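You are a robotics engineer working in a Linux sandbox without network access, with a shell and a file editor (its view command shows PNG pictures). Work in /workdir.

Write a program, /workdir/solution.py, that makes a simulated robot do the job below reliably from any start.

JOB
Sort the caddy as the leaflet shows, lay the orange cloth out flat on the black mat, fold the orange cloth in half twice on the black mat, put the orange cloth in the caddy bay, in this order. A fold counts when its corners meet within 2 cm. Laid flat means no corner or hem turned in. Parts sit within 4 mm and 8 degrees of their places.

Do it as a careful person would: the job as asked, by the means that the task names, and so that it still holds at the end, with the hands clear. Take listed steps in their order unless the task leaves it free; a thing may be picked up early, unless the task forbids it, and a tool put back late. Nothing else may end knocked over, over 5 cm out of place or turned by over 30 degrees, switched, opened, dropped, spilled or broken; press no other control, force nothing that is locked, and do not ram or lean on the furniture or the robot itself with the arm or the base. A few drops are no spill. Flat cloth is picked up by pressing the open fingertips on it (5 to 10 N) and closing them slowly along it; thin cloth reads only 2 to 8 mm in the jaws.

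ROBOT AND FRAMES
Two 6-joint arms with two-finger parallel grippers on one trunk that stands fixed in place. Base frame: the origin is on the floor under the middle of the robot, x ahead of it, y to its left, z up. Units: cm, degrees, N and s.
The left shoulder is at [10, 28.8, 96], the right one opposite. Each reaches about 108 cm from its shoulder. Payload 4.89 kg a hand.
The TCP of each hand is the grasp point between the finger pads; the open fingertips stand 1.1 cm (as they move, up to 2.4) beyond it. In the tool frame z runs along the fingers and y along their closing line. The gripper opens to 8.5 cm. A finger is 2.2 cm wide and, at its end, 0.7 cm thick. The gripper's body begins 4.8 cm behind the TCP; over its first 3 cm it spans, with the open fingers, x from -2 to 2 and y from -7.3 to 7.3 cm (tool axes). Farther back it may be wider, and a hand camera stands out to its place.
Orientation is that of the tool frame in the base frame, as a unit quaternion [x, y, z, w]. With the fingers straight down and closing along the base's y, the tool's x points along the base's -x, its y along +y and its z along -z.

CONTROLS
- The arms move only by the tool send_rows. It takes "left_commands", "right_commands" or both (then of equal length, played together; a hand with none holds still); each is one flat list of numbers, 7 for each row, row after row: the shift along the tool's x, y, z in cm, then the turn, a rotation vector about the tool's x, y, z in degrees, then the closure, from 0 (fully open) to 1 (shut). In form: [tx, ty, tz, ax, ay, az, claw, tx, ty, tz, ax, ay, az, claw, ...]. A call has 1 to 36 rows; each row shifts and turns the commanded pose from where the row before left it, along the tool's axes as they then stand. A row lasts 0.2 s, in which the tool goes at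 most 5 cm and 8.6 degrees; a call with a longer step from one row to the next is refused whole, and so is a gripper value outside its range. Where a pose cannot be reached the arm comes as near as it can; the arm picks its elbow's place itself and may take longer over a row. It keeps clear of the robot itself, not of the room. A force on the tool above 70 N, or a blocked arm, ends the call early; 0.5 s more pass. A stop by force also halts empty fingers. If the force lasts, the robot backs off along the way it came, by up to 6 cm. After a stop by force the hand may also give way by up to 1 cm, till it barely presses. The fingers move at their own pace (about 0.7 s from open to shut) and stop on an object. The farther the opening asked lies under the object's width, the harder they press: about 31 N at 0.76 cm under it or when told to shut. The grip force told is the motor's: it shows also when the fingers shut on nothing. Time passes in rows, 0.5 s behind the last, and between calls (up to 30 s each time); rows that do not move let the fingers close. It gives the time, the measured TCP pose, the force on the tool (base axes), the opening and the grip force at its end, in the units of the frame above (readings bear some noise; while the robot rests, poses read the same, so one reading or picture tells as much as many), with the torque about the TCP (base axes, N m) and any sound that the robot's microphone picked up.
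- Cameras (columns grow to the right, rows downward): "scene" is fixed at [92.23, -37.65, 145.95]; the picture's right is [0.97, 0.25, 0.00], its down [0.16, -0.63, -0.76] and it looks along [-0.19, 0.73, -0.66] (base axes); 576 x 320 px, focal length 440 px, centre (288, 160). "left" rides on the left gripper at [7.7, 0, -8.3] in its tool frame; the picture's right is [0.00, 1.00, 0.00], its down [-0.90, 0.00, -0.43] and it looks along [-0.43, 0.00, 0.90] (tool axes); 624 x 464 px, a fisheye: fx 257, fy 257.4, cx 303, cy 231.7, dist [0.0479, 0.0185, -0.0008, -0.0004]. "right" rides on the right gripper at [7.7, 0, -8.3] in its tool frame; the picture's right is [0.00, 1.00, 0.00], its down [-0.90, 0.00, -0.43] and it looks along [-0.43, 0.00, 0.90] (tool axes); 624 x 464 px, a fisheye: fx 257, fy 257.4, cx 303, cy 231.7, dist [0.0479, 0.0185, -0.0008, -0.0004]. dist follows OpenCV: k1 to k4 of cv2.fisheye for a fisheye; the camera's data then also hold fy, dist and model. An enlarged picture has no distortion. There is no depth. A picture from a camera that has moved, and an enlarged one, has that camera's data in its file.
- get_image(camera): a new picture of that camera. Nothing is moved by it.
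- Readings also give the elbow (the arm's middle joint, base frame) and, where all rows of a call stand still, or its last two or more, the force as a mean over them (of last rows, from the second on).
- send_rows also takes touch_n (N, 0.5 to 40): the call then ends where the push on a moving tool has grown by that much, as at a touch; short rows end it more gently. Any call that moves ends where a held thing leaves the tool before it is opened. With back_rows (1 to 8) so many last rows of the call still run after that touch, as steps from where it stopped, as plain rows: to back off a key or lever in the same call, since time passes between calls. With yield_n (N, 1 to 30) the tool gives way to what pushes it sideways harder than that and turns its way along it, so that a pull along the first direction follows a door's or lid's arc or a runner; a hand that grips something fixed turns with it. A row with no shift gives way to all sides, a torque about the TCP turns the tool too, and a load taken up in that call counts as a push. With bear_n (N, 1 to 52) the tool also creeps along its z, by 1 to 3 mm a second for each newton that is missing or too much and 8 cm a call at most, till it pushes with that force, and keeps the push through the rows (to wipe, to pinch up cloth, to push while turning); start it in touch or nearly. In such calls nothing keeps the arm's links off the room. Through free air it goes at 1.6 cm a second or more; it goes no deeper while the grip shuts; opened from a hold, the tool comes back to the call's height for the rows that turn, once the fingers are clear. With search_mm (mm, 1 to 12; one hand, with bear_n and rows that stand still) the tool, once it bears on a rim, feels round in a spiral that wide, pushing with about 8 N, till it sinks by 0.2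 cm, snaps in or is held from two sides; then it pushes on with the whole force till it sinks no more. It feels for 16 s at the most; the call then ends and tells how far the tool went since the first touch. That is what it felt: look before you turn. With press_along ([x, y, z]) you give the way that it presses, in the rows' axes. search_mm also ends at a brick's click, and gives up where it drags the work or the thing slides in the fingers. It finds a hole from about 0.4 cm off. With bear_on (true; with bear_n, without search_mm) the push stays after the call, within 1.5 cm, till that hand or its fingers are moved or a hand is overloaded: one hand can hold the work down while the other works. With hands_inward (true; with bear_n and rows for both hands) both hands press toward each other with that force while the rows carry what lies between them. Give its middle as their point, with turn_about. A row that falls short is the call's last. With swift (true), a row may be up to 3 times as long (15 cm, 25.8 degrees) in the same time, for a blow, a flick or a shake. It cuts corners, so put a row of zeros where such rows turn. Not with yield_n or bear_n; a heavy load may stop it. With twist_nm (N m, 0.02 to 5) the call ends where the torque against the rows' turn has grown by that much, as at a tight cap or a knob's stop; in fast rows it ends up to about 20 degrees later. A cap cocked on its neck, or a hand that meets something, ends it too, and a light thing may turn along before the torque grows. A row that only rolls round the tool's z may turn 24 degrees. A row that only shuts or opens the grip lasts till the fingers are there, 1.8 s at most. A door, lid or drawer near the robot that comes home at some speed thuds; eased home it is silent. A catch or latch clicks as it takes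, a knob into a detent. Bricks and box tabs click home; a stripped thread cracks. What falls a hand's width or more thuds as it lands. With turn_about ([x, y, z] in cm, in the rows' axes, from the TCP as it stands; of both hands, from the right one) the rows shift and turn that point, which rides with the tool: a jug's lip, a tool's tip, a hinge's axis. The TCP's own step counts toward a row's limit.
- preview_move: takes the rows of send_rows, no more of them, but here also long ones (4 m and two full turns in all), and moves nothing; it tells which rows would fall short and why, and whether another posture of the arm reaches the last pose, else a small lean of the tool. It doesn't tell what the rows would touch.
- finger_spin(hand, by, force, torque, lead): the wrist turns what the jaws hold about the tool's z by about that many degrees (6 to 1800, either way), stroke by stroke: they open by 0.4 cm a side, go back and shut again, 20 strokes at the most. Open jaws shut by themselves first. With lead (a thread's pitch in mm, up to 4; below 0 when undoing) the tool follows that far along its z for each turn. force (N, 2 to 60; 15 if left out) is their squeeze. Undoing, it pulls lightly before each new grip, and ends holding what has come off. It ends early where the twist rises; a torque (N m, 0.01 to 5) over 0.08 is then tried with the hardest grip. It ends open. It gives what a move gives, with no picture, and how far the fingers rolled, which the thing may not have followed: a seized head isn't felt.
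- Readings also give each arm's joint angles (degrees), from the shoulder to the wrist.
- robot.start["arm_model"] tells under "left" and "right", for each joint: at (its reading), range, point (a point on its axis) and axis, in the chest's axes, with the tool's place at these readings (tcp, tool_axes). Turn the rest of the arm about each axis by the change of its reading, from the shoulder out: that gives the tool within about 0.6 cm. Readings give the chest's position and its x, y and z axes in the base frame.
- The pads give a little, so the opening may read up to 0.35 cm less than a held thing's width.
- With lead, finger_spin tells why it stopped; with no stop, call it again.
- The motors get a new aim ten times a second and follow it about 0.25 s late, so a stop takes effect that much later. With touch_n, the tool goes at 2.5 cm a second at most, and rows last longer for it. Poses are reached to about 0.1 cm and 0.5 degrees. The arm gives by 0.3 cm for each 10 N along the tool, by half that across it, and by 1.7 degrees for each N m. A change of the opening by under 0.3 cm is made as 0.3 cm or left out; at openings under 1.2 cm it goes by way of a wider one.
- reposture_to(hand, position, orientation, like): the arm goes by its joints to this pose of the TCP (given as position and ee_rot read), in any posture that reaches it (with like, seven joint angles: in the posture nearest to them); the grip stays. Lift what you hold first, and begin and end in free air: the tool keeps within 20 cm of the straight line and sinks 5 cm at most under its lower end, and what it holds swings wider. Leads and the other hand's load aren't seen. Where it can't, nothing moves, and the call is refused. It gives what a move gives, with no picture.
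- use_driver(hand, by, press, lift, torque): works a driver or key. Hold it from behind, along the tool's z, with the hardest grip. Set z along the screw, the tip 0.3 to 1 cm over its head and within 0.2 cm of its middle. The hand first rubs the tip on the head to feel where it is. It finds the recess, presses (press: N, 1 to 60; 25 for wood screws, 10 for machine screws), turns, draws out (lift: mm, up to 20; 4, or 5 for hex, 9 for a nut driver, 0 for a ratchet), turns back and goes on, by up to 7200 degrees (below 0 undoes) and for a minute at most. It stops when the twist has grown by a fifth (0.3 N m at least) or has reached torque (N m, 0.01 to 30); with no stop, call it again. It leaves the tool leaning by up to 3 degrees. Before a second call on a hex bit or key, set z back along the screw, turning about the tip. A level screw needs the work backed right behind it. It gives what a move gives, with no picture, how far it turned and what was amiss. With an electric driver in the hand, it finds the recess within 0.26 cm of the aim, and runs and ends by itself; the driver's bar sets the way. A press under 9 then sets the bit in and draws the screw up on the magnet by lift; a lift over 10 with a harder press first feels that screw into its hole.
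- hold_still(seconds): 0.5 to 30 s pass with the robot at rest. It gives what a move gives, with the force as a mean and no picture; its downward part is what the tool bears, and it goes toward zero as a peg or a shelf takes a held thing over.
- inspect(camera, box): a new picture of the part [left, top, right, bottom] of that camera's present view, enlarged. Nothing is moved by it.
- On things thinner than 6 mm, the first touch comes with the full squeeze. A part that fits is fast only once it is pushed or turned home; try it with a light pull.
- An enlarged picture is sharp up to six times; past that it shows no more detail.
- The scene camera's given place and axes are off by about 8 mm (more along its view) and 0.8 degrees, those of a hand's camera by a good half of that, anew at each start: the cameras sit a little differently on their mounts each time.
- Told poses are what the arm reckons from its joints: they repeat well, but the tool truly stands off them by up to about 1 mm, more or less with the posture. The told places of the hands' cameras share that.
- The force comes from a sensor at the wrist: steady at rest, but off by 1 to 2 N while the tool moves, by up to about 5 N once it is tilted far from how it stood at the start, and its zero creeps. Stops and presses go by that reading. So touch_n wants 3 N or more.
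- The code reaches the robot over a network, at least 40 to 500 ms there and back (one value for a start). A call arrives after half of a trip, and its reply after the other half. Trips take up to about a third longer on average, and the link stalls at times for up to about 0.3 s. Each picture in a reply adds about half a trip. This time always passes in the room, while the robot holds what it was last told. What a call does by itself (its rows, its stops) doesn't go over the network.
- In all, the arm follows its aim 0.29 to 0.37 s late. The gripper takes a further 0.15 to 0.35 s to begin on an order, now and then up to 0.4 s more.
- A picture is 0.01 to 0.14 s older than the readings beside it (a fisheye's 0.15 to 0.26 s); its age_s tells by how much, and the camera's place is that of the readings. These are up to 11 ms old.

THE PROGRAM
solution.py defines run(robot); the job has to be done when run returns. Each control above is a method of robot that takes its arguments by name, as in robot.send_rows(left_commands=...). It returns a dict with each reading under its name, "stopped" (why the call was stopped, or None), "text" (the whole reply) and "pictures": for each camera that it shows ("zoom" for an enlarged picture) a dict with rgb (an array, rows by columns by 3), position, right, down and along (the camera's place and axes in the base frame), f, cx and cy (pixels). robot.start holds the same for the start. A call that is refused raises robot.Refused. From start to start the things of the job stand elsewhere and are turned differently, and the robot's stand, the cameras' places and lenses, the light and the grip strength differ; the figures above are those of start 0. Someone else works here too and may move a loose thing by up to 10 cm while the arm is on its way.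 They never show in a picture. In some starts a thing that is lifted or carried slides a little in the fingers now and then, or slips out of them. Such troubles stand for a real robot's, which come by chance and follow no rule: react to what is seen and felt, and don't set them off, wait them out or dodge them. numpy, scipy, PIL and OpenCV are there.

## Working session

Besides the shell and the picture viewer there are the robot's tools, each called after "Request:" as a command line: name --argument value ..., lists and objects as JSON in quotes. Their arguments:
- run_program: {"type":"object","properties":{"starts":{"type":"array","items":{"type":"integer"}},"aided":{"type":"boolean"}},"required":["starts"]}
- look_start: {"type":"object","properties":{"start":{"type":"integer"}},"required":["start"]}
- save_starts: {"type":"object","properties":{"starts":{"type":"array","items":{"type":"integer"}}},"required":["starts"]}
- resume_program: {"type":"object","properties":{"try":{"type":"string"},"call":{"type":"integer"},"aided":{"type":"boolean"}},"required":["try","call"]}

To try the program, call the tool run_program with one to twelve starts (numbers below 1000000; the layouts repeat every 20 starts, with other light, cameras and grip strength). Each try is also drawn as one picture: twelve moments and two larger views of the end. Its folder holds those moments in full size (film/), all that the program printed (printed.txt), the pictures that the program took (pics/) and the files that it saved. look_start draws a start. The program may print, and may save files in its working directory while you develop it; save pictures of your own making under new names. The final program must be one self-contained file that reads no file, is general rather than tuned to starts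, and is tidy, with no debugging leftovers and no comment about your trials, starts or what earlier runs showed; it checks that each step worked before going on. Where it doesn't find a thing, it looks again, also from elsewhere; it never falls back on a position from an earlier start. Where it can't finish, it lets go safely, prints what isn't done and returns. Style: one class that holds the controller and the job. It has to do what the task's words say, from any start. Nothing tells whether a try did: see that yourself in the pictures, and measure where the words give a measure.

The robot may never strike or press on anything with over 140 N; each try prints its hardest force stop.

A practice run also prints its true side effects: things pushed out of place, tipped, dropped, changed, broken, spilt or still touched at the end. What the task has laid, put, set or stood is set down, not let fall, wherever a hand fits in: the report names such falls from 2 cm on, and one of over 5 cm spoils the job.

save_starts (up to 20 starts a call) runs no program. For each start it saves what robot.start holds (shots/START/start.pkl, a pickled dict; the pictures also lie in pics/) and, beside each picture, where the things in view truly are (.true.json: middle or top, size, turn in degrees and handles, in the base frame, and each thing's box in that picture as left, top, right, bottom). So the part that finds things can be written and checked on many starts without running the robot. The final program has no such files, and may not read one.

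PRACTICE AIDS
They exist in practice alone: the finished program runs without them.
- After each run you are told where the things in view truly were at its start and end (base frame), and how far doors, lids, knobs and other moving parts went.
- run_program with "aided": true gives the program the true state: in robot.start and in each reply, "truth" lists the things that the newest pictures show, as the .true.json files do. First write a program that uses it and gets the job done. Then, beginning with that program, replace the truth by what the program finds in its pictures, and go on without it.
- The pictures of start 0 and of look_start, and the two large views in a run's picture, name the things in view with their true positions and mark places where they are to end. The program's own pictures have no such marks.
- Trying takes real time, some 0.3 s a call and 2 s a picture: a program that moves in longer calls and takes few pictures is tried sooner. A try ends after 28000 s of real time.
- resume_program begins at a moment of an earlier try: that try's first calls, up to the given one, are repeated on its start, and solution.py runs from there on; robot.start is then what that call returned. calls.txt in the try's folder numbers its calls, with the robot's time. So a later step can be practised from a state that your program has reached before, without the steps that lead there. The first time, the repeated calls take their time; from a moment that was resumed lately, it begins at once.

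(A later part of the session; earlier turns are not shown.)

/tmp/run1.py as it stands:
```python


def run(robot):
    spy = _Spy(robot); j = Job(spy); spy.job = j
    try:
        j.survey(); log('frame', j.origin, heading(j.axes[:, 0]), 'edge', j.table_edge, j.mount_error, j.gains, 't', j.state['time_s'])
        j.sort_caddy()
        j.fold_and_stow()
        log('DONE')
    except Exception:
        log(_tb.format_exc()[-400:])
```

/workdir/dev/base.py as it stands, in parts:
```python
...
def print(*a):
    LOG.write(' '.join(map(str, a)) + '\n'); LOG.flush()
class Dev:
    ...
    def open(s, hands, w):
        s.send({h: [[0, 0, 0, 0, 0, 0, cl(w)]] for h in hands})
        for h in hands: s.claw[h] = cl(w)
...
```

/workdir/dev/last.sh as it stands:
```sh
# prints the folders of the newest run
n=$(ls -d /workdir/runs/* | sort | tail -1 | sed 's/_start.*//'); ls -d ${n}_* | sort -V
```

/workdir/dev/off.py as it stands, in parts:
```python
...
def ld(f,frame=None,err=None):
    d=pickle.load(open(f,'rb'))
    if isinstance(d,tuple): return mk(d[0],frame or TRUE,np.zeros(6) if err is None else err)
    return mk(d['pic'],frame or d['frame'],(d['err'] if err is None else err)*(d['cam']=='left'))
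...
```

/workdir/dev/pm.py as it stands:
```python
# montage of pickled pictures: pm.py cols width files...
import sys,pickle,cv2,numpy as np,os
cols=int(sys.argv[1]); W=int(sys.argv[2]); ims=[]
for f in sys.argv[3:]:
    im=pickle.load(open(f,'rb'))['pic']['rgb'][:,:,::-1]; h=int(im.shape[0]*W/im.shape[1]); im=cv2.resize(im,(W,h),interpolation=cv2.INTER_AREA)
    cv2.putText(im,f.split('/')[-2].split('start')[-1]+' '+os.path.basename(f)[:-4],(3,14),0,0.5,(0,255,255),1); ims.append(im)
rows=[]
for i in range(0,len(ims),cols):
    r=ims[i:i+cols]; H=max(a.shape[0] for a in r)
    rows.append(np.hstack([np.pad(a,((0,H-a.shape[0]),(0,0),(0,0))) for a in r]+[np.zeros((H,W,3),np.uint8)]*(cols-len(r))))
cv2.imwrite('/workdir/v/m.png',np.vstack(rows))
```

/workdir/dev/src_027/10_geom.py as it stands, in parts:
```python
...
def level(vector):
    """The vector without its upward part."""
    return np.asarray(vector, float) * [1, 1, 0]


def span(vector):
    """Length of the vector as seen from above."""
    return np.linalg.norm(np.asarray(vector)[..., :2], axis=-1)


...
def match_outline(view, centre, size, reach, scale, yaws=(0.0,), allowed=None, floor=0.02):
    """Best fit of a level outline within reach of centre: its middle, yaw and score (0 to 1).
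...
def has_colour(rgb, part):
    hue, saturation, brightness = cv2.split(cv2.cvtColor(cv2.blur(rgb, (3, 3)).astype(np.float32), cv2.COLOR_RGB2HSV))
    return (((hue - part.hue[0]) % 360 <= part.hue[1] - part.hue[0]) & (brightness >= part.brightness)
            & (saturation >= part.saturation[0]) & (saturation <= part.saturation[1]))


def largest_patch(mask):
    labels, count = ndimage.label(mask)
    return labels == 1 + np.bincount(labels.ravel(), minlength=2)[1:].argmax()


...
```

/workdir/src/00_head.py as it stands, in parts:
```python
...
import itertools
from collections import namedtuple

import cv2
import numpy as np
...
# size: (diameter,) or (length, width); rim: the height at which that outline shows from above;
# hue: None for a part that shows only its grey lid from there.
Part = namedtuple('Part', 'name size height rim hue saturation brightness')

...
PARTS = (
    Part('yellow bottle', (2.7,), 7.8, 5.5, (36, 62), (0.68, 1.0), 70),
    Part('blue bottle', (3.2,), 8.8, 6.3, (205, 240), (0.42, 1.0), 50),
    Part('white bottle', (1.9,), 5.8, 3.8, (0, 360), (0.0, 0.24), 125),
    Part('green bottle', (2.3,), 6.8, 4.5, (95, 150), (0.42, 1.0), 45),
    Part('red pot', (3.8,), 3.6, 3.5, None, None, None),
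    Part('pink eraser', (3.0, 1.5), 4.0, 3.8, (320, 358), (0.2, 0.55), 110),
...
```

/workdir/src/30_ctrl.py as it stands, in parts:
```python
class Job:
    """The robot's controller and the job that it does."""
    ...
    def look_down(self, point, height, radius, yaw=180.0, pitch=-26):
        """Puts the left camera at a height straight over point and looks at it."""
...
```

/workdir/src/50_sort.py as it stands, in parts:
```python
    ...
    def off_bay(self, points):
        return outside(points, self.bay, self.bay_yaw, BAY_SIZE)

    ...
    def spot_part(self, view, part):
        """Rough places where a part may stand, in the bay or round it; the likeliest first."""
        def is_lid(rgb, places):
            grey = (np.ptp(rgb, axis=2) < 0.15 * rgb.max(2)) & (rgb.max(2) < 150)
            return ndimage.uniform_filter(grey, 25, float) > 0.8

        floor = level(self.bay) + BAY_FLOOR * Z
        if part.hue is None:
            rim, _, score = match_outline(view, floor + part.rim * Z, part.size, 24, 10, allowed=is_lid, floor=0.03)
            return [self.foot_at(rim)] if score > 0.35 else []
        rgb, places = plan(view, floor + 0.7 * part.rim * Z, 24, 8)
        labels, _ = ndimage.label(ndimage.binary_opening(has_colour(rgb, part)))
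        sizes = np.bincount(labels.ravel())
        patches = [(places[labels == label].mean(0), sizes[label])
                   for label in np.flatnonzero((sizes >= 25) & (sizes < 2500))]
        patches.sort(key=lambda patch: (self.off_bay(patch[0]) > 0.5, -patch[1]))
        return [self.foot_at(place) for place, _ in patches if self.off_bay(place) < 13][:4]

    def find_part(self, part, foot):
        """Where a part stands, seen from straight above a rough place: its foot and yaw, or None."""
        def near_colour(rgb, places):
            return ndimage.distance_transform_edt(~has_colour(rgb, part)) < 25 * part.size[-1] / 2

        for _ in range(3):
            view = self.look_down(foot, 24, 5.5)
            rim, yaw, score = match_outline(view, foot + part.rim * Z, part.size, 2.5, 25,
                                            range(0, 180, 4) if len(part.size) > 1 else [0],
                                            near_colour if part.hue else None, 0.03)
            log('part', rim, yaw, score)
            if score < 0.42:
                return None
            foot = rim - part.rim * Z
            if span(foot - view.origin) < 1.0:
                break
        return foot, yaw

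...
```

View /workdir/v/m.png

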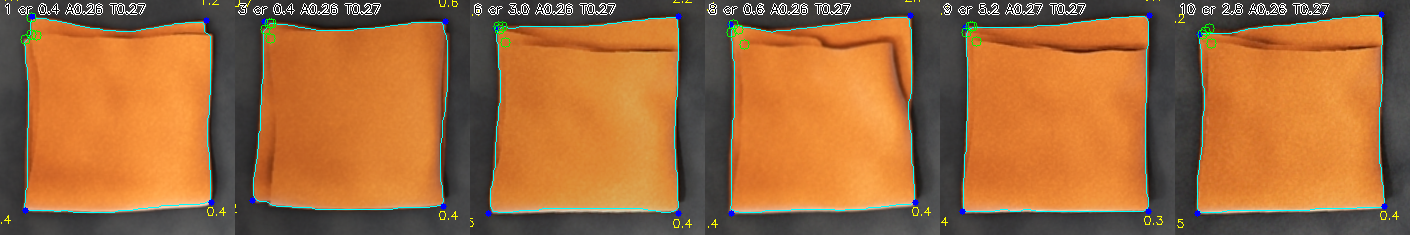

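```bash
cd /workdir; python3 - <<'EOF'
p='/workdir/src/00_head.py'; s=open(p).read()
s=s.replace("""# hue: None for a part that shows only its grey lid from there.
Part = namedtuple('Part', 'name size height rim hue saturation brightness')""","""# lid: from above it shows only a dull lid, and the colour given is the lid's.
Part = namedtuple('Part', 'name size height rim hue saturation brightness lid', defaults=[False])""")
s=s.replace("None, None, None)","(0, 360), (0.0, 0.26), 20, lid=True)")
open(p,'w').write(s)
p='/workdir/src/10_geom.py'; s=open(p).read()
s=s.replace('''def largest_patch''','''def may_stand(part, rgb, places):
    """Where in a plan the colours allow a part's middle to be."""
    across = part.size[-1] / span(places[0, 1] - places[0, 0])
    if part.lid:
        return ndimage.uniform_filter(has_colour(rgb, part), round(0.65 * across), float) > 0.8
    return cv2.distanceTransform(np.uint8(~has_colour(rgb, part)), cv2.DIST_L2, 5) < across / 2


def largest_patch''')
open(p,'w').write(s)
p='/workdir/src/00_head.py'; s=open(p).read()
s=s.replace("from collections import namedtuple\n","from collections import namedtuple\nfrom functools import partial\n")
open(p,'w').write(s)
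p='/workdir/src/50_sort.py'; s=open(p).read()
a=s.index("        def is_lid("); b=s.index("        floor = level(self.bay)")
s=s[:a]+s[b:]
s=s.replace("""        if part.hue is None:
            rim, _, score = match_outline(view, floor + part.rim * Z, part.size, 24, 10, allowed=is_lid, floor=0.03)
""","""        if part.lid:
            rim, _, score = match_outline(view, floor + part.rim * Z, part.size, 22, 10,
                                          allowed=partial(may_stand, part), floor=0.03)
""")
a=s.index("        def near_colour("); b=s.index("        for _ in range(3):\n            view = self.look_down(foot")
s=s[:a]+s[b:]
s=s.replace("near_colour if part.hue else None","partial(may_stand, part)")
s=s.replace("for place, _ in patches if self.off_bay(place) < 13][:4]","for place, _ in patches\n                if self.off_bay(place) < 13 and place[1] > self.table_edge][:4]")
open(p,'w').write(s)
EOF
cat > /tmp/t12.py <<'EOF'
exec(open('/workdir/dev/off.py').read())
import re
log=lambda *a:None
for d in sorted(glob.glob('/workdir/runs/024_*'))[:10]:
    L=open(d+'/log.txt').read().split('\n')
    g=np.array(eval(re.search(r'(\[[^\[]*\]) t ',[l for l in L if l.startswith('frame')][0]).group(1)))
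    v=ld(d+'/p010.pkl'); v=v._replace(rgb=np.clip(v.rgb*g,0,255).astype(np.uint8))
    j=Job.__new__(Job); j.bay=np.array([28,-6,2.4]); j.bay_yaw=0; j.table_edge=-20
    t=time.time(); print(d[-7:],[np.array(j.spot_part(v,p))[:,:2].round(0).astype(int).tolist() for p in PARTS],round(time.time()-t,1))
EOF
python3 /tmp/t12.py; sh mk.sh /tmp/run1.py
```

```text
_start0 [[[31, -1]], [[25, -1]], [[34, -6]], [[22, -6]], [[25, -12]], [[28, -6]], [[31, -12]]] 0.4
_start1 [[[31, -1]], [[25, -1]], [[34, -6], [15, 13]], [[22, -6]], [[25, -12]], [[28, -6]], [[31, -12]]] 0.4
_start2 [[[31, -1]], [[25, -1]], [[34, -6], [16, 13]], [[22, -6]], [[25, -12]], [[28, -6]], [[31, -12]]] 0.4
_start3 [[[31, -1]], [[25, -1]], [[34, -6], [17, 12]], [[22, -6]], [[25, -12]], [[28, -6]], [[31, -12]]] 0.4
_start4 [[[31, -1]], [[25, -1]], [[34, -6], [27, -6]], [[22, -6]], [[25, -12]], [[28, -6]], [[31, -12]]] 0.4
_start5 [[[31, -1]], [[25, -1]], [[34, -6], [17, 12]], [[22, -6]], [[25, -12]], [[28, -6]], [[31, -12]]] 0.4
_start6 [[[31, -1]], [[25, -1]], [[34, -6]], [[22, -6]], [[25, -12]], [[28, -6]], [[31, -12]]] 0.4
_start7 [[[31, -1]], [[25, -1]], [[34, -6]], [[22, -6]], [[25, -12]], [[28, -6]], [[31, -12]]] 0.4
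_start8 [[[31, -1]], [[25, -1]], [[34, -6], [16, 14]], [[22, -6]], [[25, -12]], [[28, -6]], [[31, -12]]] 0.4
_start9 [[[31, -1]], [[25, -1]], [[34, -6]], [[22, -6]], [[25, -12]], [[28, -6]], [[31, -12]]] 0.5
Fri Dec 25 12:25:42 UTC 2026
```

Request:
run_program --starts '[0,1,2,3,10,11,12,13,14,15]' --aided true

```text
start 0: the program ran to its end; ended at 294 s after 202 calls; force stops 0; side effects: none; picture: runs/029_start0/film.png
truly, at the start (base frame, cm): blue guitar polish bottle middle [83.8, 27.0, 79.1], turned -45.0 degrees; yellow fretboard oil bottle middle [88.5, 22.3, 78.6], turned -45.0 degrees; green string cleaner bottle middle [77.4, 25.3, 78.1], turned -45.0 degrees; white nut lubricant bottle middle [86.8, 15.9, 77.6], turned -45.0 degrees; red wax pot middle [75.7, 18.9, 76.5], turned -45.0 degrees; purple coarse fret eraser middle [80.4, 14.2, 76.7], turned -45.0 degrees; pink fine fret eraser middle [82.1, 20.6, 76.7], turned -45.0 degrees; orange cloth middle [96.6, 35.7, 75.6], its own corners [[96.6, 45.8, 74.1], [87.1, 35.0, 74.1], [99.2, 26.5, 74.1], [108.1, 36.4, 74.2]], 32% lying open; black mat top [66.5, 44.6, 74.2], turned -45.0 degrees; caddy bay top [82.1, 20.6, 74.7], turned -45.0 degrees
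truly, at the end (base frame, cm): blue guitar polish bottle middle [95.7, 16.3, 79.1], turned -45.0 degrees; yellow fretboard oil bottle middle [100.1, 12.0, 78.6], turned -45.0 degrees; green string cleaner bottle middle [91.8, 12.6, 78.1], turned -42.0 degrees; white nut lubricant bottle middle [96.8, 8.7, 77.6], turned -46.0 degrees; red wax pot middle [87.0, 7.7, 76.5], turned -45.0 degrees; purple coarse fret eraser middle [80.4, 14.2, 76.7], turned -45.0 degrees; pink fine fret eraser middle [82.1, 20.6, 76.7], turned -45.0 degrees; orange cloth middle [96.6, 35.7, 75.6], its own corners [[96.6, 45.8, 74.1], [87.1, 35.0, 74.1], [99.2, 26.5, 74.1], [108.1, 36.4, 74.2]], 32% lying open; black mat top [66.5, 44.6, 74.2], turned -45.0 degrees; caddy bay top [82.1, 20.6, 74.7], turned -45.0 degrees; care kit caddy middle [86.3, 16.4, 75.3], turned -45.0 degrees

start 1: the program ran to its end; ended at 561 s after 307 calls; force stops 0; side effects: none; picture: runs/029_start1/film.png
truly, at the start (base frame, cm): blue guitar polish bottle middle [83.8, 27.0, 79.1], turned -45.0 degrees; yellow fretboard oil bottle middle [88.5, 22.3, 78.6], turned -45.0 degrees; green string cleaner bottle middle [77.4, 25.2, 78.1], turned -45.0 degrees; white nut lubricant bottle middle [86.8, 15.9, 77.6], turned -45.0 degrees; red wax pot middle [75.7, 18.9, 76.5], turned -45.0 degrees; purple coarse fret eraser middle [80.4, 14.2, 76.7], turned -45.0 degrees; pink fine fret eraser middle [82.1, 20.6, 76.7], turned -45.0 degrees; orange cloth middle [96.6, 35.7, 75.6], its own corners [[96.6, 45.8, 74.1], [87.1, 35.0, 74.1], [99.2, 26.5, 74.1], [108.1, 36.4, 74.2]], 32% lying open; black mat top [66.5, 44.6, 74.2], turned -45.0 degrees; caddy bay top [82.1, 20.6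, 74.7], turned -45.0 degrees; blue t-shirt middle [32.9, 81.8, 77.1], its own corners (two of the hem, then the upper outer ends) [[25.4, 80.7, 74.4], [29.5, 80.1, 74.4], [39.2, 78.3, 74.3], [22.3, 84.5, 74.3]], the middle of its top edge [43.8, 88.8, 75.6], 18% lying open
truly, at the end (base frame, cm): blue guitar polish bottle middle [95.7, 16.3, 79.1], turned -45.0 degrees; yellow fretboard oil bottle middle [99.9, 12.0, 78.6], turned -45.0 degrees; green string cleaner bottle middle [91.8, 12.5, 78.1], turned -45.0 degrees; white nut lubricant bottle middle [96.8, 8.6, 77.6], turned -46.0 degrees; red wax pot middle [87.0, 7.8, 76.5], turned -45.0 degrees; purple coarse fret eraser middle [93.8, 5.6, 76.7], turned -45.0 degrees; pink fine fret eraser middle [90.6, 2.4, 76.7], turned -45.0 degrees; orange cloth middle [81.2, 20.0, 75.4], its own corners [[80.5, 29.4, 74.8], [80.7, 30.0, 74.9], [80.8, 29.5, 75.1], [78.9, 27.0, 74.8]], 27% lying open; black mat top [66.5, 44.6, 74.2], turned -45.0 degrees; caddy bay top [82.1, 20.6, 74.7], turned -45.0 degrees; care kit caddy middle [86.3, 16.3, 75.3], turned -45.0 degrees

start 2: the program ran to its end; ended at 657 s after 316 calls; force stops 0; side effects: none; picture: runs/029_start2/film.png
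truly, at the start (base frame, cm): blue guitar polish bottle middle [83.8, 27.0, 79.1], turned -45.0 degrees; yellow fretboard oil bottle middle [88.5, 22.3, 78.6], turned -45.0 degrees; green string cleaner bottle middle [77.4, 25.2, 78.1], turned -45.0 degrees; white nut lubricant bottle middle [86.8, 15.9, 77.6], turned -45.0 degrees; red wax pot middle [75.7, 18.9, 76.5], turned -45.0 degrees; purple coarse fret eraser middle [80.4, 14.2, 76.7], turned -45.0 degrees; pink fine fret eraser middle [82.1, 20.6, 76.7], turned -45.0 degrees; orange cloth middle [96.6, 35.7, 75.6], its own corners [[96.6, 45.8, 74.1], [87.1, 35.0, 74.1], [99.2, 26.5, 74.1], [108.1, 36.4, 74.2]], 32% lying open; black mat top [66.5, 44.6, 74.2], turned -45.0 degrees; caddy bay top [82.1, 20.6, 74.7], turned -45.0 degrees; blue t-shirt middle [32.9, 81.8, 77.1], its own corners (two of the hem, then the upper outer ends) [[25.4, 80.7, 74.4], [29.5, 80.1, 74.4], [39.2, 78.3, 74.3], [22.3, 84.5, 74.3]], the middle of its top edge [43.8, 88.8, 75.6], 18% lying open; care kit caddy middle [86.3, 16.3, 75.3], turned -45.0 degrees
truly, at the end (base frame, cm): blue guitar polish bottle middle [95.6, 16.3, 79.1], turned -45.0 degrees; yellow fretboard oil bottle middle [100.2, 11.9, 78.6], turned -45.0 degrees; green string cleaner bottle middle [91.8, 12.6, 78.1], turned -45.0 degrees; white nut lubricant bottle middle [96.7, 8.7, 77.6], turned -45.0 degrees; red wax pot middle [87.0, 7.8, 76.5], turned -45.0 degrees; purple coarse fret eraser middle [93.7, 5.6, 76.7], turned -45.0 degrees; pink fine fret eraser middle [90.5, 2.4, 76.7], turned -45.0 degrees; orange cloth middle [81.2, 20.3, 75.3], its own corners [[80.6, 29.7, 74.8], [81.5, 30.3, 74.8], [81.0, 29.9, 75.0], [79.1, 27.6, 74.8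]], 28% lying open; black mat top [66.5, 44.6, 74.2], turned -45.0 degrees; caddy bay top [82.1, 20.6, 74.7], turned -45.0 degrees; care kit caddy middle [86.3, 16.3, 75.3], turned -45.0 degrees

start 3: the program ran to its end; ended at 623 s after 321 calls; force stops 0; side effects: none; picture: runs/029_start3/film.png
truly, at the start (base frame, cm): blue guitar polish bottle middle [83.8, 27.0, 79.1], turned -45.0 degrees; yellow fretboard oil bottle middle [88.5, 22.3, 78.6], turned -45.0 degrees; green string cleaner bottle middle [77.4, 25.2, 78.1], turned -45.0 degrees; white nut lubricant bottle middle [86.8, 15.9, 77.6], turned -45.0 degrees; red wax pot middle [75.7, 18.9, 76.5], turned -45.0 degrees; purple coarse fret eraser middle [80.4, 14.2, 76.7], turned -45.0 degrees; pink fine fret eraser middle [82.1, 20.6, 76.7], turned -45.0 degrees; orange cloth middle [96.6, 35.7, 75.6], its own corners [[96.6, 45.8, 74.1], [87.1, 35.0, 74.1], [99.2, 26.5, 74.1], [108.1, 36.4, 74.2]], 32% lying open; black mat top [66.5, 44.6, 74.2], turned -45.0 degrees; caddy bay top [82.1, 20.6, 74.7], turned -45.0 degrees; care kit caddy middle [86.3, 16.3, 75.3], turned -45.0 degrees
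truly, at the end (base frame, cm): blue guitar polish bottle middle [95.7, 16.3, 79.1], turned -45.0 degrees; yellow fretboard oil bottle middle [100.0, 12.0, 78.6], turned -45.0 degrees; green string cleaner bottle middle [91.9, 12.5, 78.1], turned -45.0 degrees; white nut lubricant bottle middle [96.8, 8.6, 77.6], turned -45.0 degrees; red wax pot middle [87.0, 7.6, 76.5], turned -45.0 degrees; purple coarse fret eraser middle [93.7, 5.5, 76.7], turned -45.0 degrees; pink fine fret eraser middle [90.5, 2.5, 76.7], turned -45.0 degrees; orange cloth middle [83.5, 21.5, 75.7], its own corners [[81.8, 29.3, 74.8], [83.0, 28.4, 74.8], [85.5, 29.8, 75.2], [83.5, 27.7, 74.8]], 26% lying open; black mat top [66.5, 44.6, 74.2], turned -45.0 degrees; caddy bay top [82.1, 20.6, 74.7], turned -45.0 degrees; care kit caddy middle [86.3, 16.3, 75.3], turned -45.0 degrees

start 10: the program ran to its end; ended at 692 s after 324 calls; force stops 0; side effects: none; picture: runs/029_start10/film.png
truly, at the start (base frame, cm): blue guitar polish bottle middle [83.8, 27.0, 79.1], turned -45.0 degrees; yellow fretboard oil bottle middle [88.5, 22.3, 78.6], turned -45.0 degrees; green string cleaner bottle middle [77.4, 25.2, 78.1], turned -45.0 degrees; white nut lubricant bottle middle [86.8, 15.9, 77.6], turned -45.0 degrees; red wax pot middle [75.7, 18.9, 76.5], turned -45.0 degrees; purple coarse fret eraser middle [80.4, 14.2, 76.7], turned -45.0 degrees; pink fine fret eraser middle [82.1, 20.6, 76.7], turned -45.0 degrees; orange cloth middle [96.6, 35.7, 75.6], its own corners [[96.6, 45.8, 74.1], [87.1, 35.0, 74.1], [99.2, 26.5, 74.1], [108.1, 36.4, 74.2]], 32% lying open; black mat top [66.5, 44.6, 74.2], turned -45.0 degrees; caddy bay top [82.1, 20.6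, 74.7], turned -45.0 degrees
truly, at the end (base frame, cm): blue guitar polish bottle middle [95.6, 16.4, 79.1], turned -45.0 degrees; yellow fretboard oil bottle middle [100.1, 12.0, 78.6], turned -45.0 degrees; green string cleaner bottle middle [91.9, 12.5, 78.1], turned -45.0 degrees; white nut lubricant bottle middle [96.7, 8.7, 77.6], turned -45.0 degrees; red wax pot middle [87.0, 7.7, 76.5], turned -45.0 degrees; purple coarse fret eraser middle [93.7, 5.6, 76.7], turned -45.0 degrees; pink fine fret eraser middle [90.6, 2.5, 76.7], turned -45.0 degrees; orange cloth middle [81.1, 20.3, 75.5], its own corners [[80.5, 30.0, 74.8], [80.7, 30.0, 74.9], [80.8, 29.7, 75.1], [79.1, 27.6, 74.8]], 27% lying open; black mat top [66.5, 44.6, 74.2], turned -45.0 degrees; caddy bay top [82.1, 20.6, 74.7], turned -45.0 degrees; care kit caddy middle [86.3, 16.3, 75.3], turned -45.0 degrees

start 11: the program ran to its end; ended at 708 s after 343 calls; force stops 0; side effects: none; picture: runs/029_start11/film.png
truly, at the start (base frame, cm): blue guitar polish bottle middle [83.8, 27.0, 79.1], turned -45.0 degrees; yellow fretboard oil bottle middle [88.5, 22.3, 78.6], turned -45.0 degrees; green string cleaner bottle middle [77.4, 25.2, 78.1], turned -45.0 degrees; white nut lubricant bottle middle [86.8, 15.9, 77.6], turned -45.0 degrees; red wax pot middle [75.7, 18.9, 76.5], turned -45.0 degrees; purple coarse fret eraser middle [80.4, 14.2, 76.7], turned -45.0 degrees; pink fine fret eraser middle [82.1, 20.6, 76.7], turned -45.0 degrees; orange cloth middle [96.6, 35.7, 75.6], its own corners [[96.6, 45.8, 74.1], [87.1, 35.0, 74.1], [99.2, 26.5, 74.1], [108.1, 36.4, 74.2]], 32% lying open; black mat top [66.5, 44.6, 74.2], turned -45.0 degrees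; caddy bay top [82.1, 20.6, 74.7], turned -45.0 degrees
truly, at the end (base frame, cm): blue guitar polish bottle middle [95.7, 16.2, 79.1], turned -45.0 degrees; yellow fretboard oil bottle middle [100.0, 11.9, 78.6], turned -45.0 degrees; green string cleaner bottle middle [91.8, 12.5, 78.1], turned -45.0 degrees; white nut lubricant bottle middle [96.8, 8.8, 77.6], turned -45.0 degrees; red wax pot middle [87.0, 7.7, 76.5], turned -45.0 degrees; purple coarse fret eraser middle [93.7, 5.6, 76.7], turned -45.0 degrees; pink fine fret eraser middle [90.6, 2.4, 76.7], turned -45.0 degrees; orange cloth middle [80.9, 19.9, 75.5], its own corners [[80.4, 29.5, 74.8], [80.6, 29.4, 74.9], [80.9, 29.3, 75.0], [78.8, 26.9, 74.8]], 27% lying open; black mat top [66.5, 44.6, 74.2], turned -45.0 degrees; caddy bay top [82.1, 20.6, 74.7], turned -45.0 degrees; care kit caddy middle [86.3, 16.3, 75.3], turned -45.0 degrees

start 12: the program ran to its end; ended at 641 s after 327 calls; force stops 0; side effects: none; picture: runs/029_start12/film.png
truly, at the start (base frame, cm): blue guitar polish bottle middle [83.8, 27.0, 79.1], turned -45.0 degrees; yellow fretboard oil bottle middle [88.5, 22.3, 78.6], turned -45.0 degrees; green string cleaner bottle middle [77.4, 25.2, 78.1], turned -45.0 degrees; white nut lubricant bottle middle [86.8, 15.9, 77.6], turned -45.0 degrees; red wax pot middle [75.7, 18.9, 76.5], turned -45.0 degrees; purple coarse fret eraser middle [80.4, 14.2, 76.7], turned -45.0 degrees; pink fine fret eraser middle [82.1, 20.6, 76.7], turned -45.0 degrees; orange cloth middle [96.6, 35.7, 75.6], its own corners [[96.6, 45.8, 74.1], [87.1, 35.0, 74.1], [99.2, 26.5, 74.1], [108.1, 36.4, 74.2]], 32% lying open; black mat top [66.5, 44.6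, 74.2], turned -45.0 degrees; caddy bay top [82.1, 20.6, 74.7], turned -45.0 degrees; care kit caddy middle [86.3, 16.3, 75.3], turned -45.0 degrees; blue t-shirt middle [32.9, 81.8, 77.1], its own corners (two of the hem, then the upper outer ends) [[25.4, 80.7, 74.4], [29.5, 80.1, 74.4], [39.2, 78.3, 74.3], [22.3, 84.5, 74.3]], the middle of its top edge [43.8, 88.8, 75.6], 18% lying open
truly, at the end (base frame, cm): blue guitar polish bottle middle [95.7, 16.3, 79.1], turned -45.0 degrees; yellow fretboard oil bottle middle [100.1, 11.8, 78.6], turned -45.0 degrees; green string cleaner bottle middle [91.8, 12.6, 78.1], turned -45.0 degrees; white nut lubricant bottle middle [96.8, 8.7, 77.6], turned -45.0 degrees; red wax pot middle [87.0, 7.7, 76.5], turned -45.0 degrees; purple coarse fret eraser middle [93.6, 5.6, 76.7], turned -45.0 degrees; pink fine fret eraser middle [90.5, 2.5, 76.7], turned -45.0 degrees; orange cloth middle [81.8, 20.3, 75.3], its own corners [[81.6, 30.0, 74.9], [82.1, 30.1, 74.9], [81.9, 29.8, 75.2], [81.3, 28.0, 74.8]], 27% lying open; black mat top [66.5, 44.6, 74.2], turned -45.0 degrees; caddy bay top [82.1, 20.6, 74.7], turned -45.0 degrees; care kit caddy middle [86.3, 16.3, 75.3], turned -45.0 degrees

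start 13: the program ran to its end; ended at 486 s after 280 calls; force stops 0; side effects: buff cloth is still touched; picture: runs/029_start13/film.png
truly, at the start (base frame, cm): blue guitar polish bottle middle [83.8, 27.0, 79.1], turned -45.0 degrees; yellow fretboard oil bottle middle [88.5, 22.3, 78.6], turned -45.0 degrees; green string cleaner bottle middle [77.4, 25.3, 78.1], turned -45.0 degrees; white nut lubricant bottle middle [86.8, 15.9, 77.6], turned -45.0 degrees; red wax pot middle [75.7, 18.9, 76.5], turned -45.0 degrees; purple coarse fret eraser middle [80.4, 14.2, 76.7], turned -45.0 degrees; pink fine fret eraser middle [82.1, 20.6, 76.7], turned -45.0 degrees; orange cloth middle [96.6, 35.7, 75.6], its own corners [[96.6, 45.8, 74.1], [87.1, 35.0, 74.1], [99.2, 26.5, 74.1], [108.1, 36.4, 74.2]], 32% lying open; black mat top [66.5, 44.6, 74.2], turned -45.0 degrees; caddy bay top [82.1, 20.6, 74.7], turned -45.0 degrees
truly, at the end (base frame, cm): blue guitar polish bottle middle [95.6, 16.4, 79.1], turned -45.0 degrees; yellow fretboard oil bottle middle [100.1, 11.9, 78.6], turned -45.0 degrees; green string cleaner bottle middle [91.9, 12.4, 78.1], turned -45.0 degrees; white nut lubricant bottle middle [96.8, 8.6, 77.6], turned -46.0 degrees; red wax pot middle [87.0, 7.6, 76.5], turned -41.0 degrees; purple coarse fret eraser middle [93.7, 5.6, 76.7], turned -45.0 degrees; pink fine fret eraser middle [90.5, 2.4, 76.7], turned -45.0 degrees; orange cloth middle [66.2, 43.4, 74.5], its own corners [[67.8, 62.2, 74.3], [47.9, 42.5, 74.3], [65.1, 25.2, 74.3], [84.0, 45.6, 74.3]], 89% lying open; black mat top [66.5, 44.6, 74.2], turned -45.0 degrees; caddy bay top [82.1, 20.6, 74.7], turned -45.0 degrees; leaflet middle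 [111.9, 49.5, 87.3], turned -43.0 degrees; care kit caddy middle [86.3, 16.4, 75.3], turned -45.0 degrees
solution.py:899: RuntimeWarning: invalid value encountered in arccos
  log('  pinch', *[(h, self.pose(h)[0].round(1).tolist(), int(np.degrees(np.arccos(-self.pose(h)[1][2, 2]))), self.opening(h)) for h in spots])

start 14: the program ran to its end; ended at 626 s after 345 calls; force stops 0; side effects: none; picture: runs/029_start14/film.png
truly, at the start (base frame, cm): blue guitar polish bottle middle [83.8, 27.0, 79.1], turned -45.0 degrees; yellow fretboard oil bottle middle [88.5, 22.3, 78.6], turned -45.0 degrees; green string cleaner bottle middle [77.4, 25.2, 78.1], turned -45.0 degrees; white nut lubricant bottle middle [86.8, 15.9, 77.6], turned -45.0 degrees; red wax pot middle [75.7, 18.9, 76.5], turned -45.0 degrees; purple coarse fret eraser middle [80.4, 14.2, 76.7], turned -45.0 degrees; pink fine fret eraser middle [82.1, 20.6, 76.7], turned -45.0 degrees; orange cloth middle [96.6, 35.7, 75.6], its own corners [[96.6, 45.8, 74.1], [87.1, 35.0, 74.1], [99.2, 26.5, 74.1], [108.1, 36.4, 74.2]], 32% lying open; black mat top [66.5, 44.6, 74.2], turned -45.0 degrees; caddy bay top [82.1, 20.6, 74.7], turned -45.0 degrees; blue t-shirt middle [32.9, 81.8, 77.1], its own corners (two of the hem, then the upper outer ends) [[25.4, 80.7, 74.4], [29.5, 80.1, 74.4], [39.2, 78.3, 74.3], [22.3, 84.5, 74.3]], the middle of its top edge [43.8, 88.8, 75.6], 18% lying open
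truly, at the end (base frame, cm): blue guitar polish bottle middle [95.6, 16.3, 79.1], turned -45.0 degrees; yellow fretboard oil bottle middle [100.0, 11.8, 78.6], turned -45.0 degrees; green string cleaner bottle middle [91.8, 12.5, 78.1], turned -44.0 degrees; white nut lubricant bottle middle [96.8, 8.8, 77.6], turned -45.0 degrees; red wax pot middle [87.1, 7.7, 76.5], turned -59.0 degrees; purple coarse fret eraser middle [93.8, 5.5, 76.7], turned -45.0 degrees; pink fine fret eraser middle [90.5, 2.4, 76.7], turned -45.0 degrees; orange cloth middle [81.6, 20.2, 75.3], its own corners [[81.5, 29.7, 74.8], [82.0, 30.1, 74.9], [81.6, 29.8, 75.1], [80.4, 27.8, 74.8]], 27% lying open; black mat top [66.5, 44.6, 74.2], turned -45.0 degrees; caddy bay top [82.1, 20.6, 74.7], turned -45.0 degrees; care kit caddy middle [86.3, 16.3, 75.3], turned -45.0 degrees

start 15: the program ran to its end; ended at 748 s after 338 calls; force stops 0; side effects: none; picture: runs/029_start15/film.png
truly, at the start (base frame, cm): blue guitar polish bottle middle [83.8, 27.0, 79.1], turned -45.0 degrees; yellow fretboard oil bottle middle [88.5, 22.3, 78.6], turned -45.0 degrees; green string cleaner bottle middle [77.4, 25.3, 78.1], turned -45.0 degrees; white nut lubricant bottle middle [86.8, 15.9, 77.6], turned -45.0 degrees; red wax pot middle [75.7, 18.9, 76.5], turned -45.0 degrees; purple coarse fret eraser middle [80.4, 14.2, 76.7], turned -45.0 degrees; pink fine fret eraser middle [82.1, 20.6, 76.7], turned -45.0 degrees; orange cloth middle [96.6, 35.7, 75.6], its own corners [[96.6, 45.8, 74.1], [87.1, 35.0, 74.1], [99.2, 26.5, 74.1], [108.1, 36.4, 74.2]], 32% lying open; black mat top [66.5, 44.6, 74.2], turned -45.0 degrees; caddy bay top [82.1, 20.6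, 74.7], turned -45.0 degrees; care kit caddy middle [86.3, 16.4, 75.3], turned -45.0 degrees
truly, at the end (base frame, cm): blue guitar polish bottle middle [95.6, 16.4, 79.1], turned -45.0 degrees; yellow fretboard oil bottle middle [100.0, 12.0, 78.6], turned -45.0 degrees; green string cleaner bottle middle [91.9, 12.5, 78.1], turned -44.0 degrees; white nut lubricant bottle middle [96.8, 8.8, 77.6], turned -45.0 degrees; red wax pot middle [87.0, 7.7, 76.5], turned -45.0 degrees; purple coarse fret eraser middle [93.6, 5.6, 76.7], turned -45.0 degrees; pink fine fret eraser middle [90.6, 2.5, 76.7], turned -45.0 degrees; orange cloth middle [81.8, 21.1, 75.6], its own corners [[80.9, 30.9, 74.8], [81.9, 31.1, 74.8], [81.7, 30.5, 75.1], [80.4, 27.9, 74.8]], 27% lying open; black mat top [66.5, 44.6, 74.2], turned -45.0 degrees; caddy bay top [82.1, 20.6, 74.7], turned -45.0 degrees; care kit caddy middle [86.3, 16.4, 75.3], turned -45.0 degrees
```

```bash
cd /workdir; cat > /tmp/sum.py <<'EOF'
import sys,re,numpy as np,itertools
for d in sys.argv[1:]:
    out=[]; mis=''
    for l in open(d+'/log.txt'):
        l=l.strip(); w=l.split()
        if l.startswith('pinch'): out.append('P'+'/'.join(re.findall(r', ([\d.]+)\)',l)))
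        elif l.startswith('true cloth'):
            c=np.array(eval(l[11:l.index(']]')+2])); D=[np.linalg.norm(a-b) for a,b in itertools.combinations(c,2)]; D.sort()
            mis='(m%.1f)'%D[-1] if D[-1]<12 else '(m%.1f)'%D[1] if D[1]<8 else ''
        elif l.startswith('cloth area'): out.append('| A'+w[2]+mis); mis=''
        elif l.startswith('down'):
            if float(w[3])>0.35 or w[1:3]!=['0','0']: out.append('down%s,%s:%s'%tuple(w[1:4]))
        elif l.startswith('pull'): out.append('pull'+w[1])
        elif l.startswith('centre'): out.append('c'+w[1])
        elif l.startswith('sweep'): out.append('sweep')
        elif l.startswith('edge grip'): out.append('E'+w[2])
        elif l.startswith('overhang'): out.append('o'+w[1])
        elif l.startswith('fold '):
            if min(map(float,w[2:]))<.12: out.append(l)
        elif l.startswith('state'):
            if w[1]!='0': out.append('[%sx%s b%s]'%tuple(w[-3:]))
        elif re.match(r'(yellow|blue|white|green|red|pink|purple) ',l): out.append(w[0][0])
        elif 'pic p' in l or l.startswith(('true','File','^','~','j.','Trace','strip','self.','raise','hole','part','grip','held','carried','seated','bay again','frame','square','over bay')) or not l: pass
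        else: out.append(l[:90])
    print(d.split('start')[1]+':',' '.join(out))
EOF
python3 /tmp/sum.py $(sh dev/last.sh); grep -v "pic p\|true" runs/029_start0/log.txt | tail -22
```

```text
0: y b w g r r r r r RuntimeError: the red pot could not be put into its hole
1: y b w g r p p | A0.31 sweep | A0.88 pull3 | A1.0 c1 | A1.01 P0.28/0.24 | A0.51(m1.0) [13.77x27.99 b0.89] | A0.51(m0.9) o1.97 E0.28 | A0.26(m1.5) [13.86x13.96 b0.51] | A0.25(m1.3) o2.45 E0.4 | A0.23(m3.5) [13.27x12.98 b1.16] DONE
2: y b w g r p p | A0.31 sweep | A0.89 pull0 | A0.98 c2 | A0.99 c1 | A1.0 P0.25/0.25 | A0.51(m1.0) [13.75x27.93 b0.72] | A0.51(m0.9) o2.02 E0.29 | A0.26(m1.3) [13.8x13.95 b0.51] | A0.25(m1.4) o2.44 E0.4 | A0.24(m3.6) [13.6x12.92 b1.55] DONE
3: y b w g r p down0,0:2.07 down0.15,0:2.1 down-0.15,0:0.12 p | A0.31 sweep | A0.9 pull0 | A0.99 c2 | A0.99 c1 | A1.0 P0.23/0.27 | A0.53(m3.4) [13.98x28.19 b0.75] | A0.52(m3.4) o2.01 E0.3 | A0.26(m3.1) [14.1x13.85 b0.59] | A0.26(m3.0) o2.52 E0.19 | A0.24(m3.7) [13.63x13.24 b1.69] DONE
10: y b w g r p p | A0.31 sweep | A0.89 pull0 | A0.96 pull2 | A0.99 c1 | A0.99 c0 | A0.99 P0.32/0.24 | A0.51(m1.0) [13.78x27.75 b0.55] | A0.5(m1.1) o1.95 E0.27 | A0.25(m1.2) [13.81x13.78 b0.5] | A0.25(m1.2) o2.49 E0.41 | A0.23(m2.9) [13.37x13.02 b0.6] DONE
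11: y b w g r p down0,0:2.22 down0.15,0:2.27 down-0.15,0:1.55 p | A0.31 sweep | A0.89 pull0 | A0.95 pull2 | A0.98 c1 | A0.99 c0 | A0.99 P0.29/0.29 | A0.51(m1.1) [13.77x27.67 b0.62] | A0.49(m1.1) o2.07 E0.29 | A0.25(m1.4) [13.81x13.68 b0.52] | A0.25(m1.4) o2.32 E0.48 | A0.23(m3.2) [13.34x12.92 b0.68] DONE
12: y b w g r p down0,0:2.09 down0.15,0:2.09 down-0.15,0:0.09 p | A0.31 sweep | A0.89 pull0 | A0.94 pull2 | A0.99 c1 | A1.0 c0 | A0.99 P0.24/0.24 | A0.51(m1.2) [13.69x27.74 b0.6] | A0.5(m1.2) o1.94 E0.28 | A0.26(m1.3) [13.79x13.89 b0.42] | A0.25(m1.4) o2.42 E0.32 | A0.25(m2.2) [13.48x13.8 b1.0] DONE
13: y b w g r p p | A0.31 sweep | A0.75 pull3 | A0.86 pull1 | A0.98 pull0 | A1.0 pull2 | A1.02 c1 | A1.01 c0 | A1.01 ce if self.pinch(spots): log('  pinch', *[(h, self.pose(h)[0].round(1).tolist(), int(np.degrees(np.arccos(-self.pos ValueError: cannot convert float NaN to integer
14: y b w g r #149 STOP stopped in row 7 (left hand): the held thing left the tool; the comman r p p down0,0:1.91 | A0.31 sweep | A0.88 pull0 | A0.97 c2 | A0.98 c1 | A0.99 P0.22/0.22 | A0.51(m1.2) [13.76x27.86 b0.48] | A0.5(m1.2) o2.0 E0.3 | A0.26(m1.2) [13.79x13.87 b0.44] | A0.25(m1.2) o2.43 E0.37 | A0.25(m2.7) [13.48x13.56 b0.67] DONE
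15: y b w g r p p down0,0:2.08 down0.15,0:2.1 down-0.15,0:0.1 | A0.31 sweep | A0.9 pull0 | A0.96 pull2 | A0.99 c1 | A1.0 c0 | A0.99 P0.23/0.23 | A0.51(m1.0) [13.78x28.04 b0.49] | A0.48(m0.9) o2.09 E0.28 | A0.25(m1.5) [13.86x13.66 b0.47] | A0.25(m1.5) o2.51 E0.32 | A0.24(m3.5) [13.44x13.66 b0.46] DONE
red pot [[40.5, -11.71, 2.4], [40.59, -11.68, 2.4]]
hole [40.45, -11.63, 2.4] 0.4
bay again [-0.03, 0.01, 0.0] 0.82
red pot [[40.55, -11.66, 2.4], [40.64, -11.48, 2.4]]
hole [40.45, -11.58, 2.4] 0.41
bay again [0.01, 0.03, 0.0] 0.82
red pot [[40.52, -11.68, 2.4], [40.74, -11.64, 2.4]]
hole [40.46, -11.62, 2.4] 0.43
bay again [-0.03, -0.02, 0.0] 0.83
red pot [[40.54, -11.7, 2.4], [40.59, -11.69, 2.4]]
hole [40.48, -11.58, 2.4] 0.41
Traceback (most recent call last):
  File "solution.py", line 1185, in run
    j.sort_caddy()
    ~~~~~~~~~~~~^^
  File "solution.py", line 1121, in sort_caddy
    self.sort_part(part)
    ~~~~~~~~~~~~~~^^^^^^
  File "solution.py", line 850, in sort_part
    raise RuntimeError('the %s could not be put into its hole' % part.name)
RuntimeError: the red pot could not be put into its hole
```

```bash
cd /workdir; grep -v "true [bygw]" runs/029_start0/log.txt | sed -n '/^red pot/,+16p' | head -20| cut -c1-160; echo; grep -v "true [bygw]" runs/029_start14/log.txt | sed -n '/^red pot/,/cloth area/p' | grep -v "pic p" | cut -c1-170; echo; grep -v "true [bygwr]" runs/029_start11/log.txt | sed -n '/^pink/,/^purple/p' | grep -v "pic p" | cut -c1-170; grep -h "^carried\|^down" runs/029_start{3,12,15}/log.txt | awk '$1=="carried"{c=$0} $1=="down"&&$4>0.5{print c, $0}'
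```

```text
red pot [[24.61, -11.81, 0.5]]
  #137 pic p028 left
hole [40.5, -11.65, 2.4] 0.8
  #140 pic p029 left
part [24.63, -11.76, 4.0] -0.0 0.59
grip 0.69 [-0.75, 0.0, 4.99] 180.0 26.0 0.0 3.8
held [-0.05, 0.06, -0.01] 3.81 27.4
carried 5.5 3.81 [0.0, -1.5, 0.2]
down 0 0 0.1 [-0.4, -2.1, 1.1]
  #157 pic p030 left
part [40.44, -11.7, 3.9] 0.0 0.41
  #160 pic p031 left
bay again [-0.02, -0.02, 0.0] 0.83
  #163 pic p032 left
red pot [[40.5, -11.71, 2.4], [40.59, -11.68, 2.4]]
  #166 pic p033 left
hole [40.45, -11.63, 2.4] 0.4
red pot [[40.55, -11.66, 2.4], [40.64, -11.48, 2.4]]
  #175 pic p036 left
  #178 pic p037 left

red pot [[24.68, -11.77, 0.5]]
hole [40.6, -11.65, 2.4] 0.8
part [24.68, -11.72, 4.0] -0.0 0.58
grip 0.69 [-0.75, 0.0, 4.99] 180.0 26.0 0.0 3.8
held [0.0, -0.02, -0.0] 3.81 35.8
  #149 STOP stopped in row 7 (left hand): the held thing left the tool; the comman
carried 5.5 0.0 [0.8, 0.9, 2.0]
part [40.6, -11.65, 3.9] 0.0 0.0
bay again [-0.03, -0.03, 0.0] 0.83
red pot [[27.23, -11.77, 0.5], [27.23, -11.83, 0.5]]
hole [40.59, -11.63, 2.4] 0.79
part [27.26, -11.74, 4.0] -0.0 0.59
grip 0.69 [-0.75, 0.0, 4.99] 180.0 26.0 0.0 3.8
held [0.01, -0.02, 0.01] 3.77 32.5
carried 5.5 3.77 [0.6, 0.9, 1.3]
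down 0 0 0.09 [0.9, 0.3, 2.6]
part [40.54, -11.65, 3.9] -0.0 0.56
seated [-0.05, -0.02, -2.0]
     true red [40.66, -11.5, 2.41] -59.0 0
     true purple [31.33, -11.64, 2.61] -45.0 0
     true pink [28.01, -5.91, 2.61] -45.0 0
     true care [34.02, -5.99, 1.21] -45.0 0
bay again [-0.03, -0.03, 0.0] 0.83
pink eraser [[28.04, -6.01, 0.5]]
hole [46.81, -12.83, 2.4] 0.85
part [28.02, -6.04, 4.3] 0.01 0.88
grip 0.69 [-0.8, -0.0, 5.13] -179.99 26.0 0.03 1.5
held [-0.01, 0.06, -0.09] 1.41 25.5
carried 5.0 1.41 [0.4, 1.1, 0.9]
down 0 0 0.1 [0.4, 0.9, 2.4]
part [46.83, -12.94, 4.2] 0.02 0.87
seated [0.02, -0.11, -2.0]
     true red [40.66, -11.5, 2.41] -59.0 0
     true purple [31.33, -11.64, 2.61] -45.0 0
     true pink [46.81, -12.85, 2.61] -45.0 0
     true care [34.02, -5.99, 1.21] -45.0 0
bay again [-0.02, -0.03, 0.0] 0.83
purple eraser [[31.39, -11.86, 0.5]]
hole [46.79, -8.43, 2.4] 0.83
part [31.3, -11.72, 4.3] 0.0 0.87
grip 0.46 [0.0, -0.76, 5.01] -90.0 26.0 0.31 3.6
held [0.0, 0.0, -0.02] 3.33 34.6
carried 5.0 3.33 [-0.5, -0.1, -0.4]
down 0 0 1.91 [2.6, -3.0, 2.2]
part [46.91, -8.41, 4.2] 0.01 0.85
seated [0.12, 0.02, -2.0]
     true red [40.66, -11.5, 2.41] -59.0 0
     true purple [46.96, -8.33, 2.61] -45.0 0
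     true pink [46.81, -12.85, 2.61] -45.0 0
     true care [34.02, -5.99, 1.21] -45.0 0
     true cloth [[20.5, 22.2, 0.0], [21.4, 7.8, 0.0], [35.9, 10.3, 0.0], [35.2, 23.6, 0.1]] 0.32 5.8
     cloth area 0.31 [28.12, 15.25, -0.05] corners [32.0, 7.6]:6.5 [35.4, 10.0]:4.0 [37.7, 16.8]:3.8 [35.3, 23.9]:1.7 [19.8, 22.2]:4.2 [17.9, 16.7]:6.6 [21.4, 7.8]:2.5 t 

pink eraser [[28.81, -5.85, 0.5]]
hole [46.77, -12.96, 2.4] 0.85
part [27.91, -6.11, 4.3] 0.0 0.89
grip 0.69 [-0.8, -0.0, 5.13] -180.0 26.0 -0.0 1.5
held [0.01, 0.03, 0.03] 1.4 26.8
carried 5.0 1.4 [1.0, 0.2, -0.3]
down 0 0 2.22 [1.7, -0.3, 0.8]
down 0.15 0 2.27 [1.5, -0.1, 0.8]
down -0.15 0 1.55 [1.3, -0.3, 1.2]
part [46.79, -13.0, 4.2] -0.0 0.87
seated [0.02, -0.04, -2.0]
     true purple [31.3, -11.8, 2.49] -45.0 0
     true pink [46.85, -12.96, 2.49] -45.0 0
     true care [33.99, -6.15, 1.09] -45.0 0
bay again [-0.03, -0.02, 0.0] 0.84
purple eraser [[31.34, -11.88, 0.5]]
carried 5.0 1.41 [-1.2, 0.2, 1.3] down 0 0 2.07 [-1.1, -0.4, 2.1]
carried 5.0 1.41 [-1.2, 0.2, 1.3] down 0.15 0 2.1 [-1.3, -0.2, 2.2]
carried 5.0 1.36 [-0.9, 1.1, -0.5] down 0 0 2.09 [-0.4, 0.5, 1.3]
carried 5.0 1.36 [-0.9, 1.1, -0.5] down 0.15 0 2.09 [-0.2, 0.6, 0.5]
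carried 5.0 3.31 [0.6, 0.6, -0.4] down 0 0 2.08 [0.9, 0.7, 1.9]
carried 5.0 3.31 [0.6, 0.6, -0.4] down 0.15 0 2.1 [0.7, 0.4, 1.6]
```

```bash
cd /workdir; for s in 1 12 15; do ls runs/029_start$s/p*.pkl | tail -3; done | xargs python3 dev/pm.py 3 480
```

```text
(no output)
```

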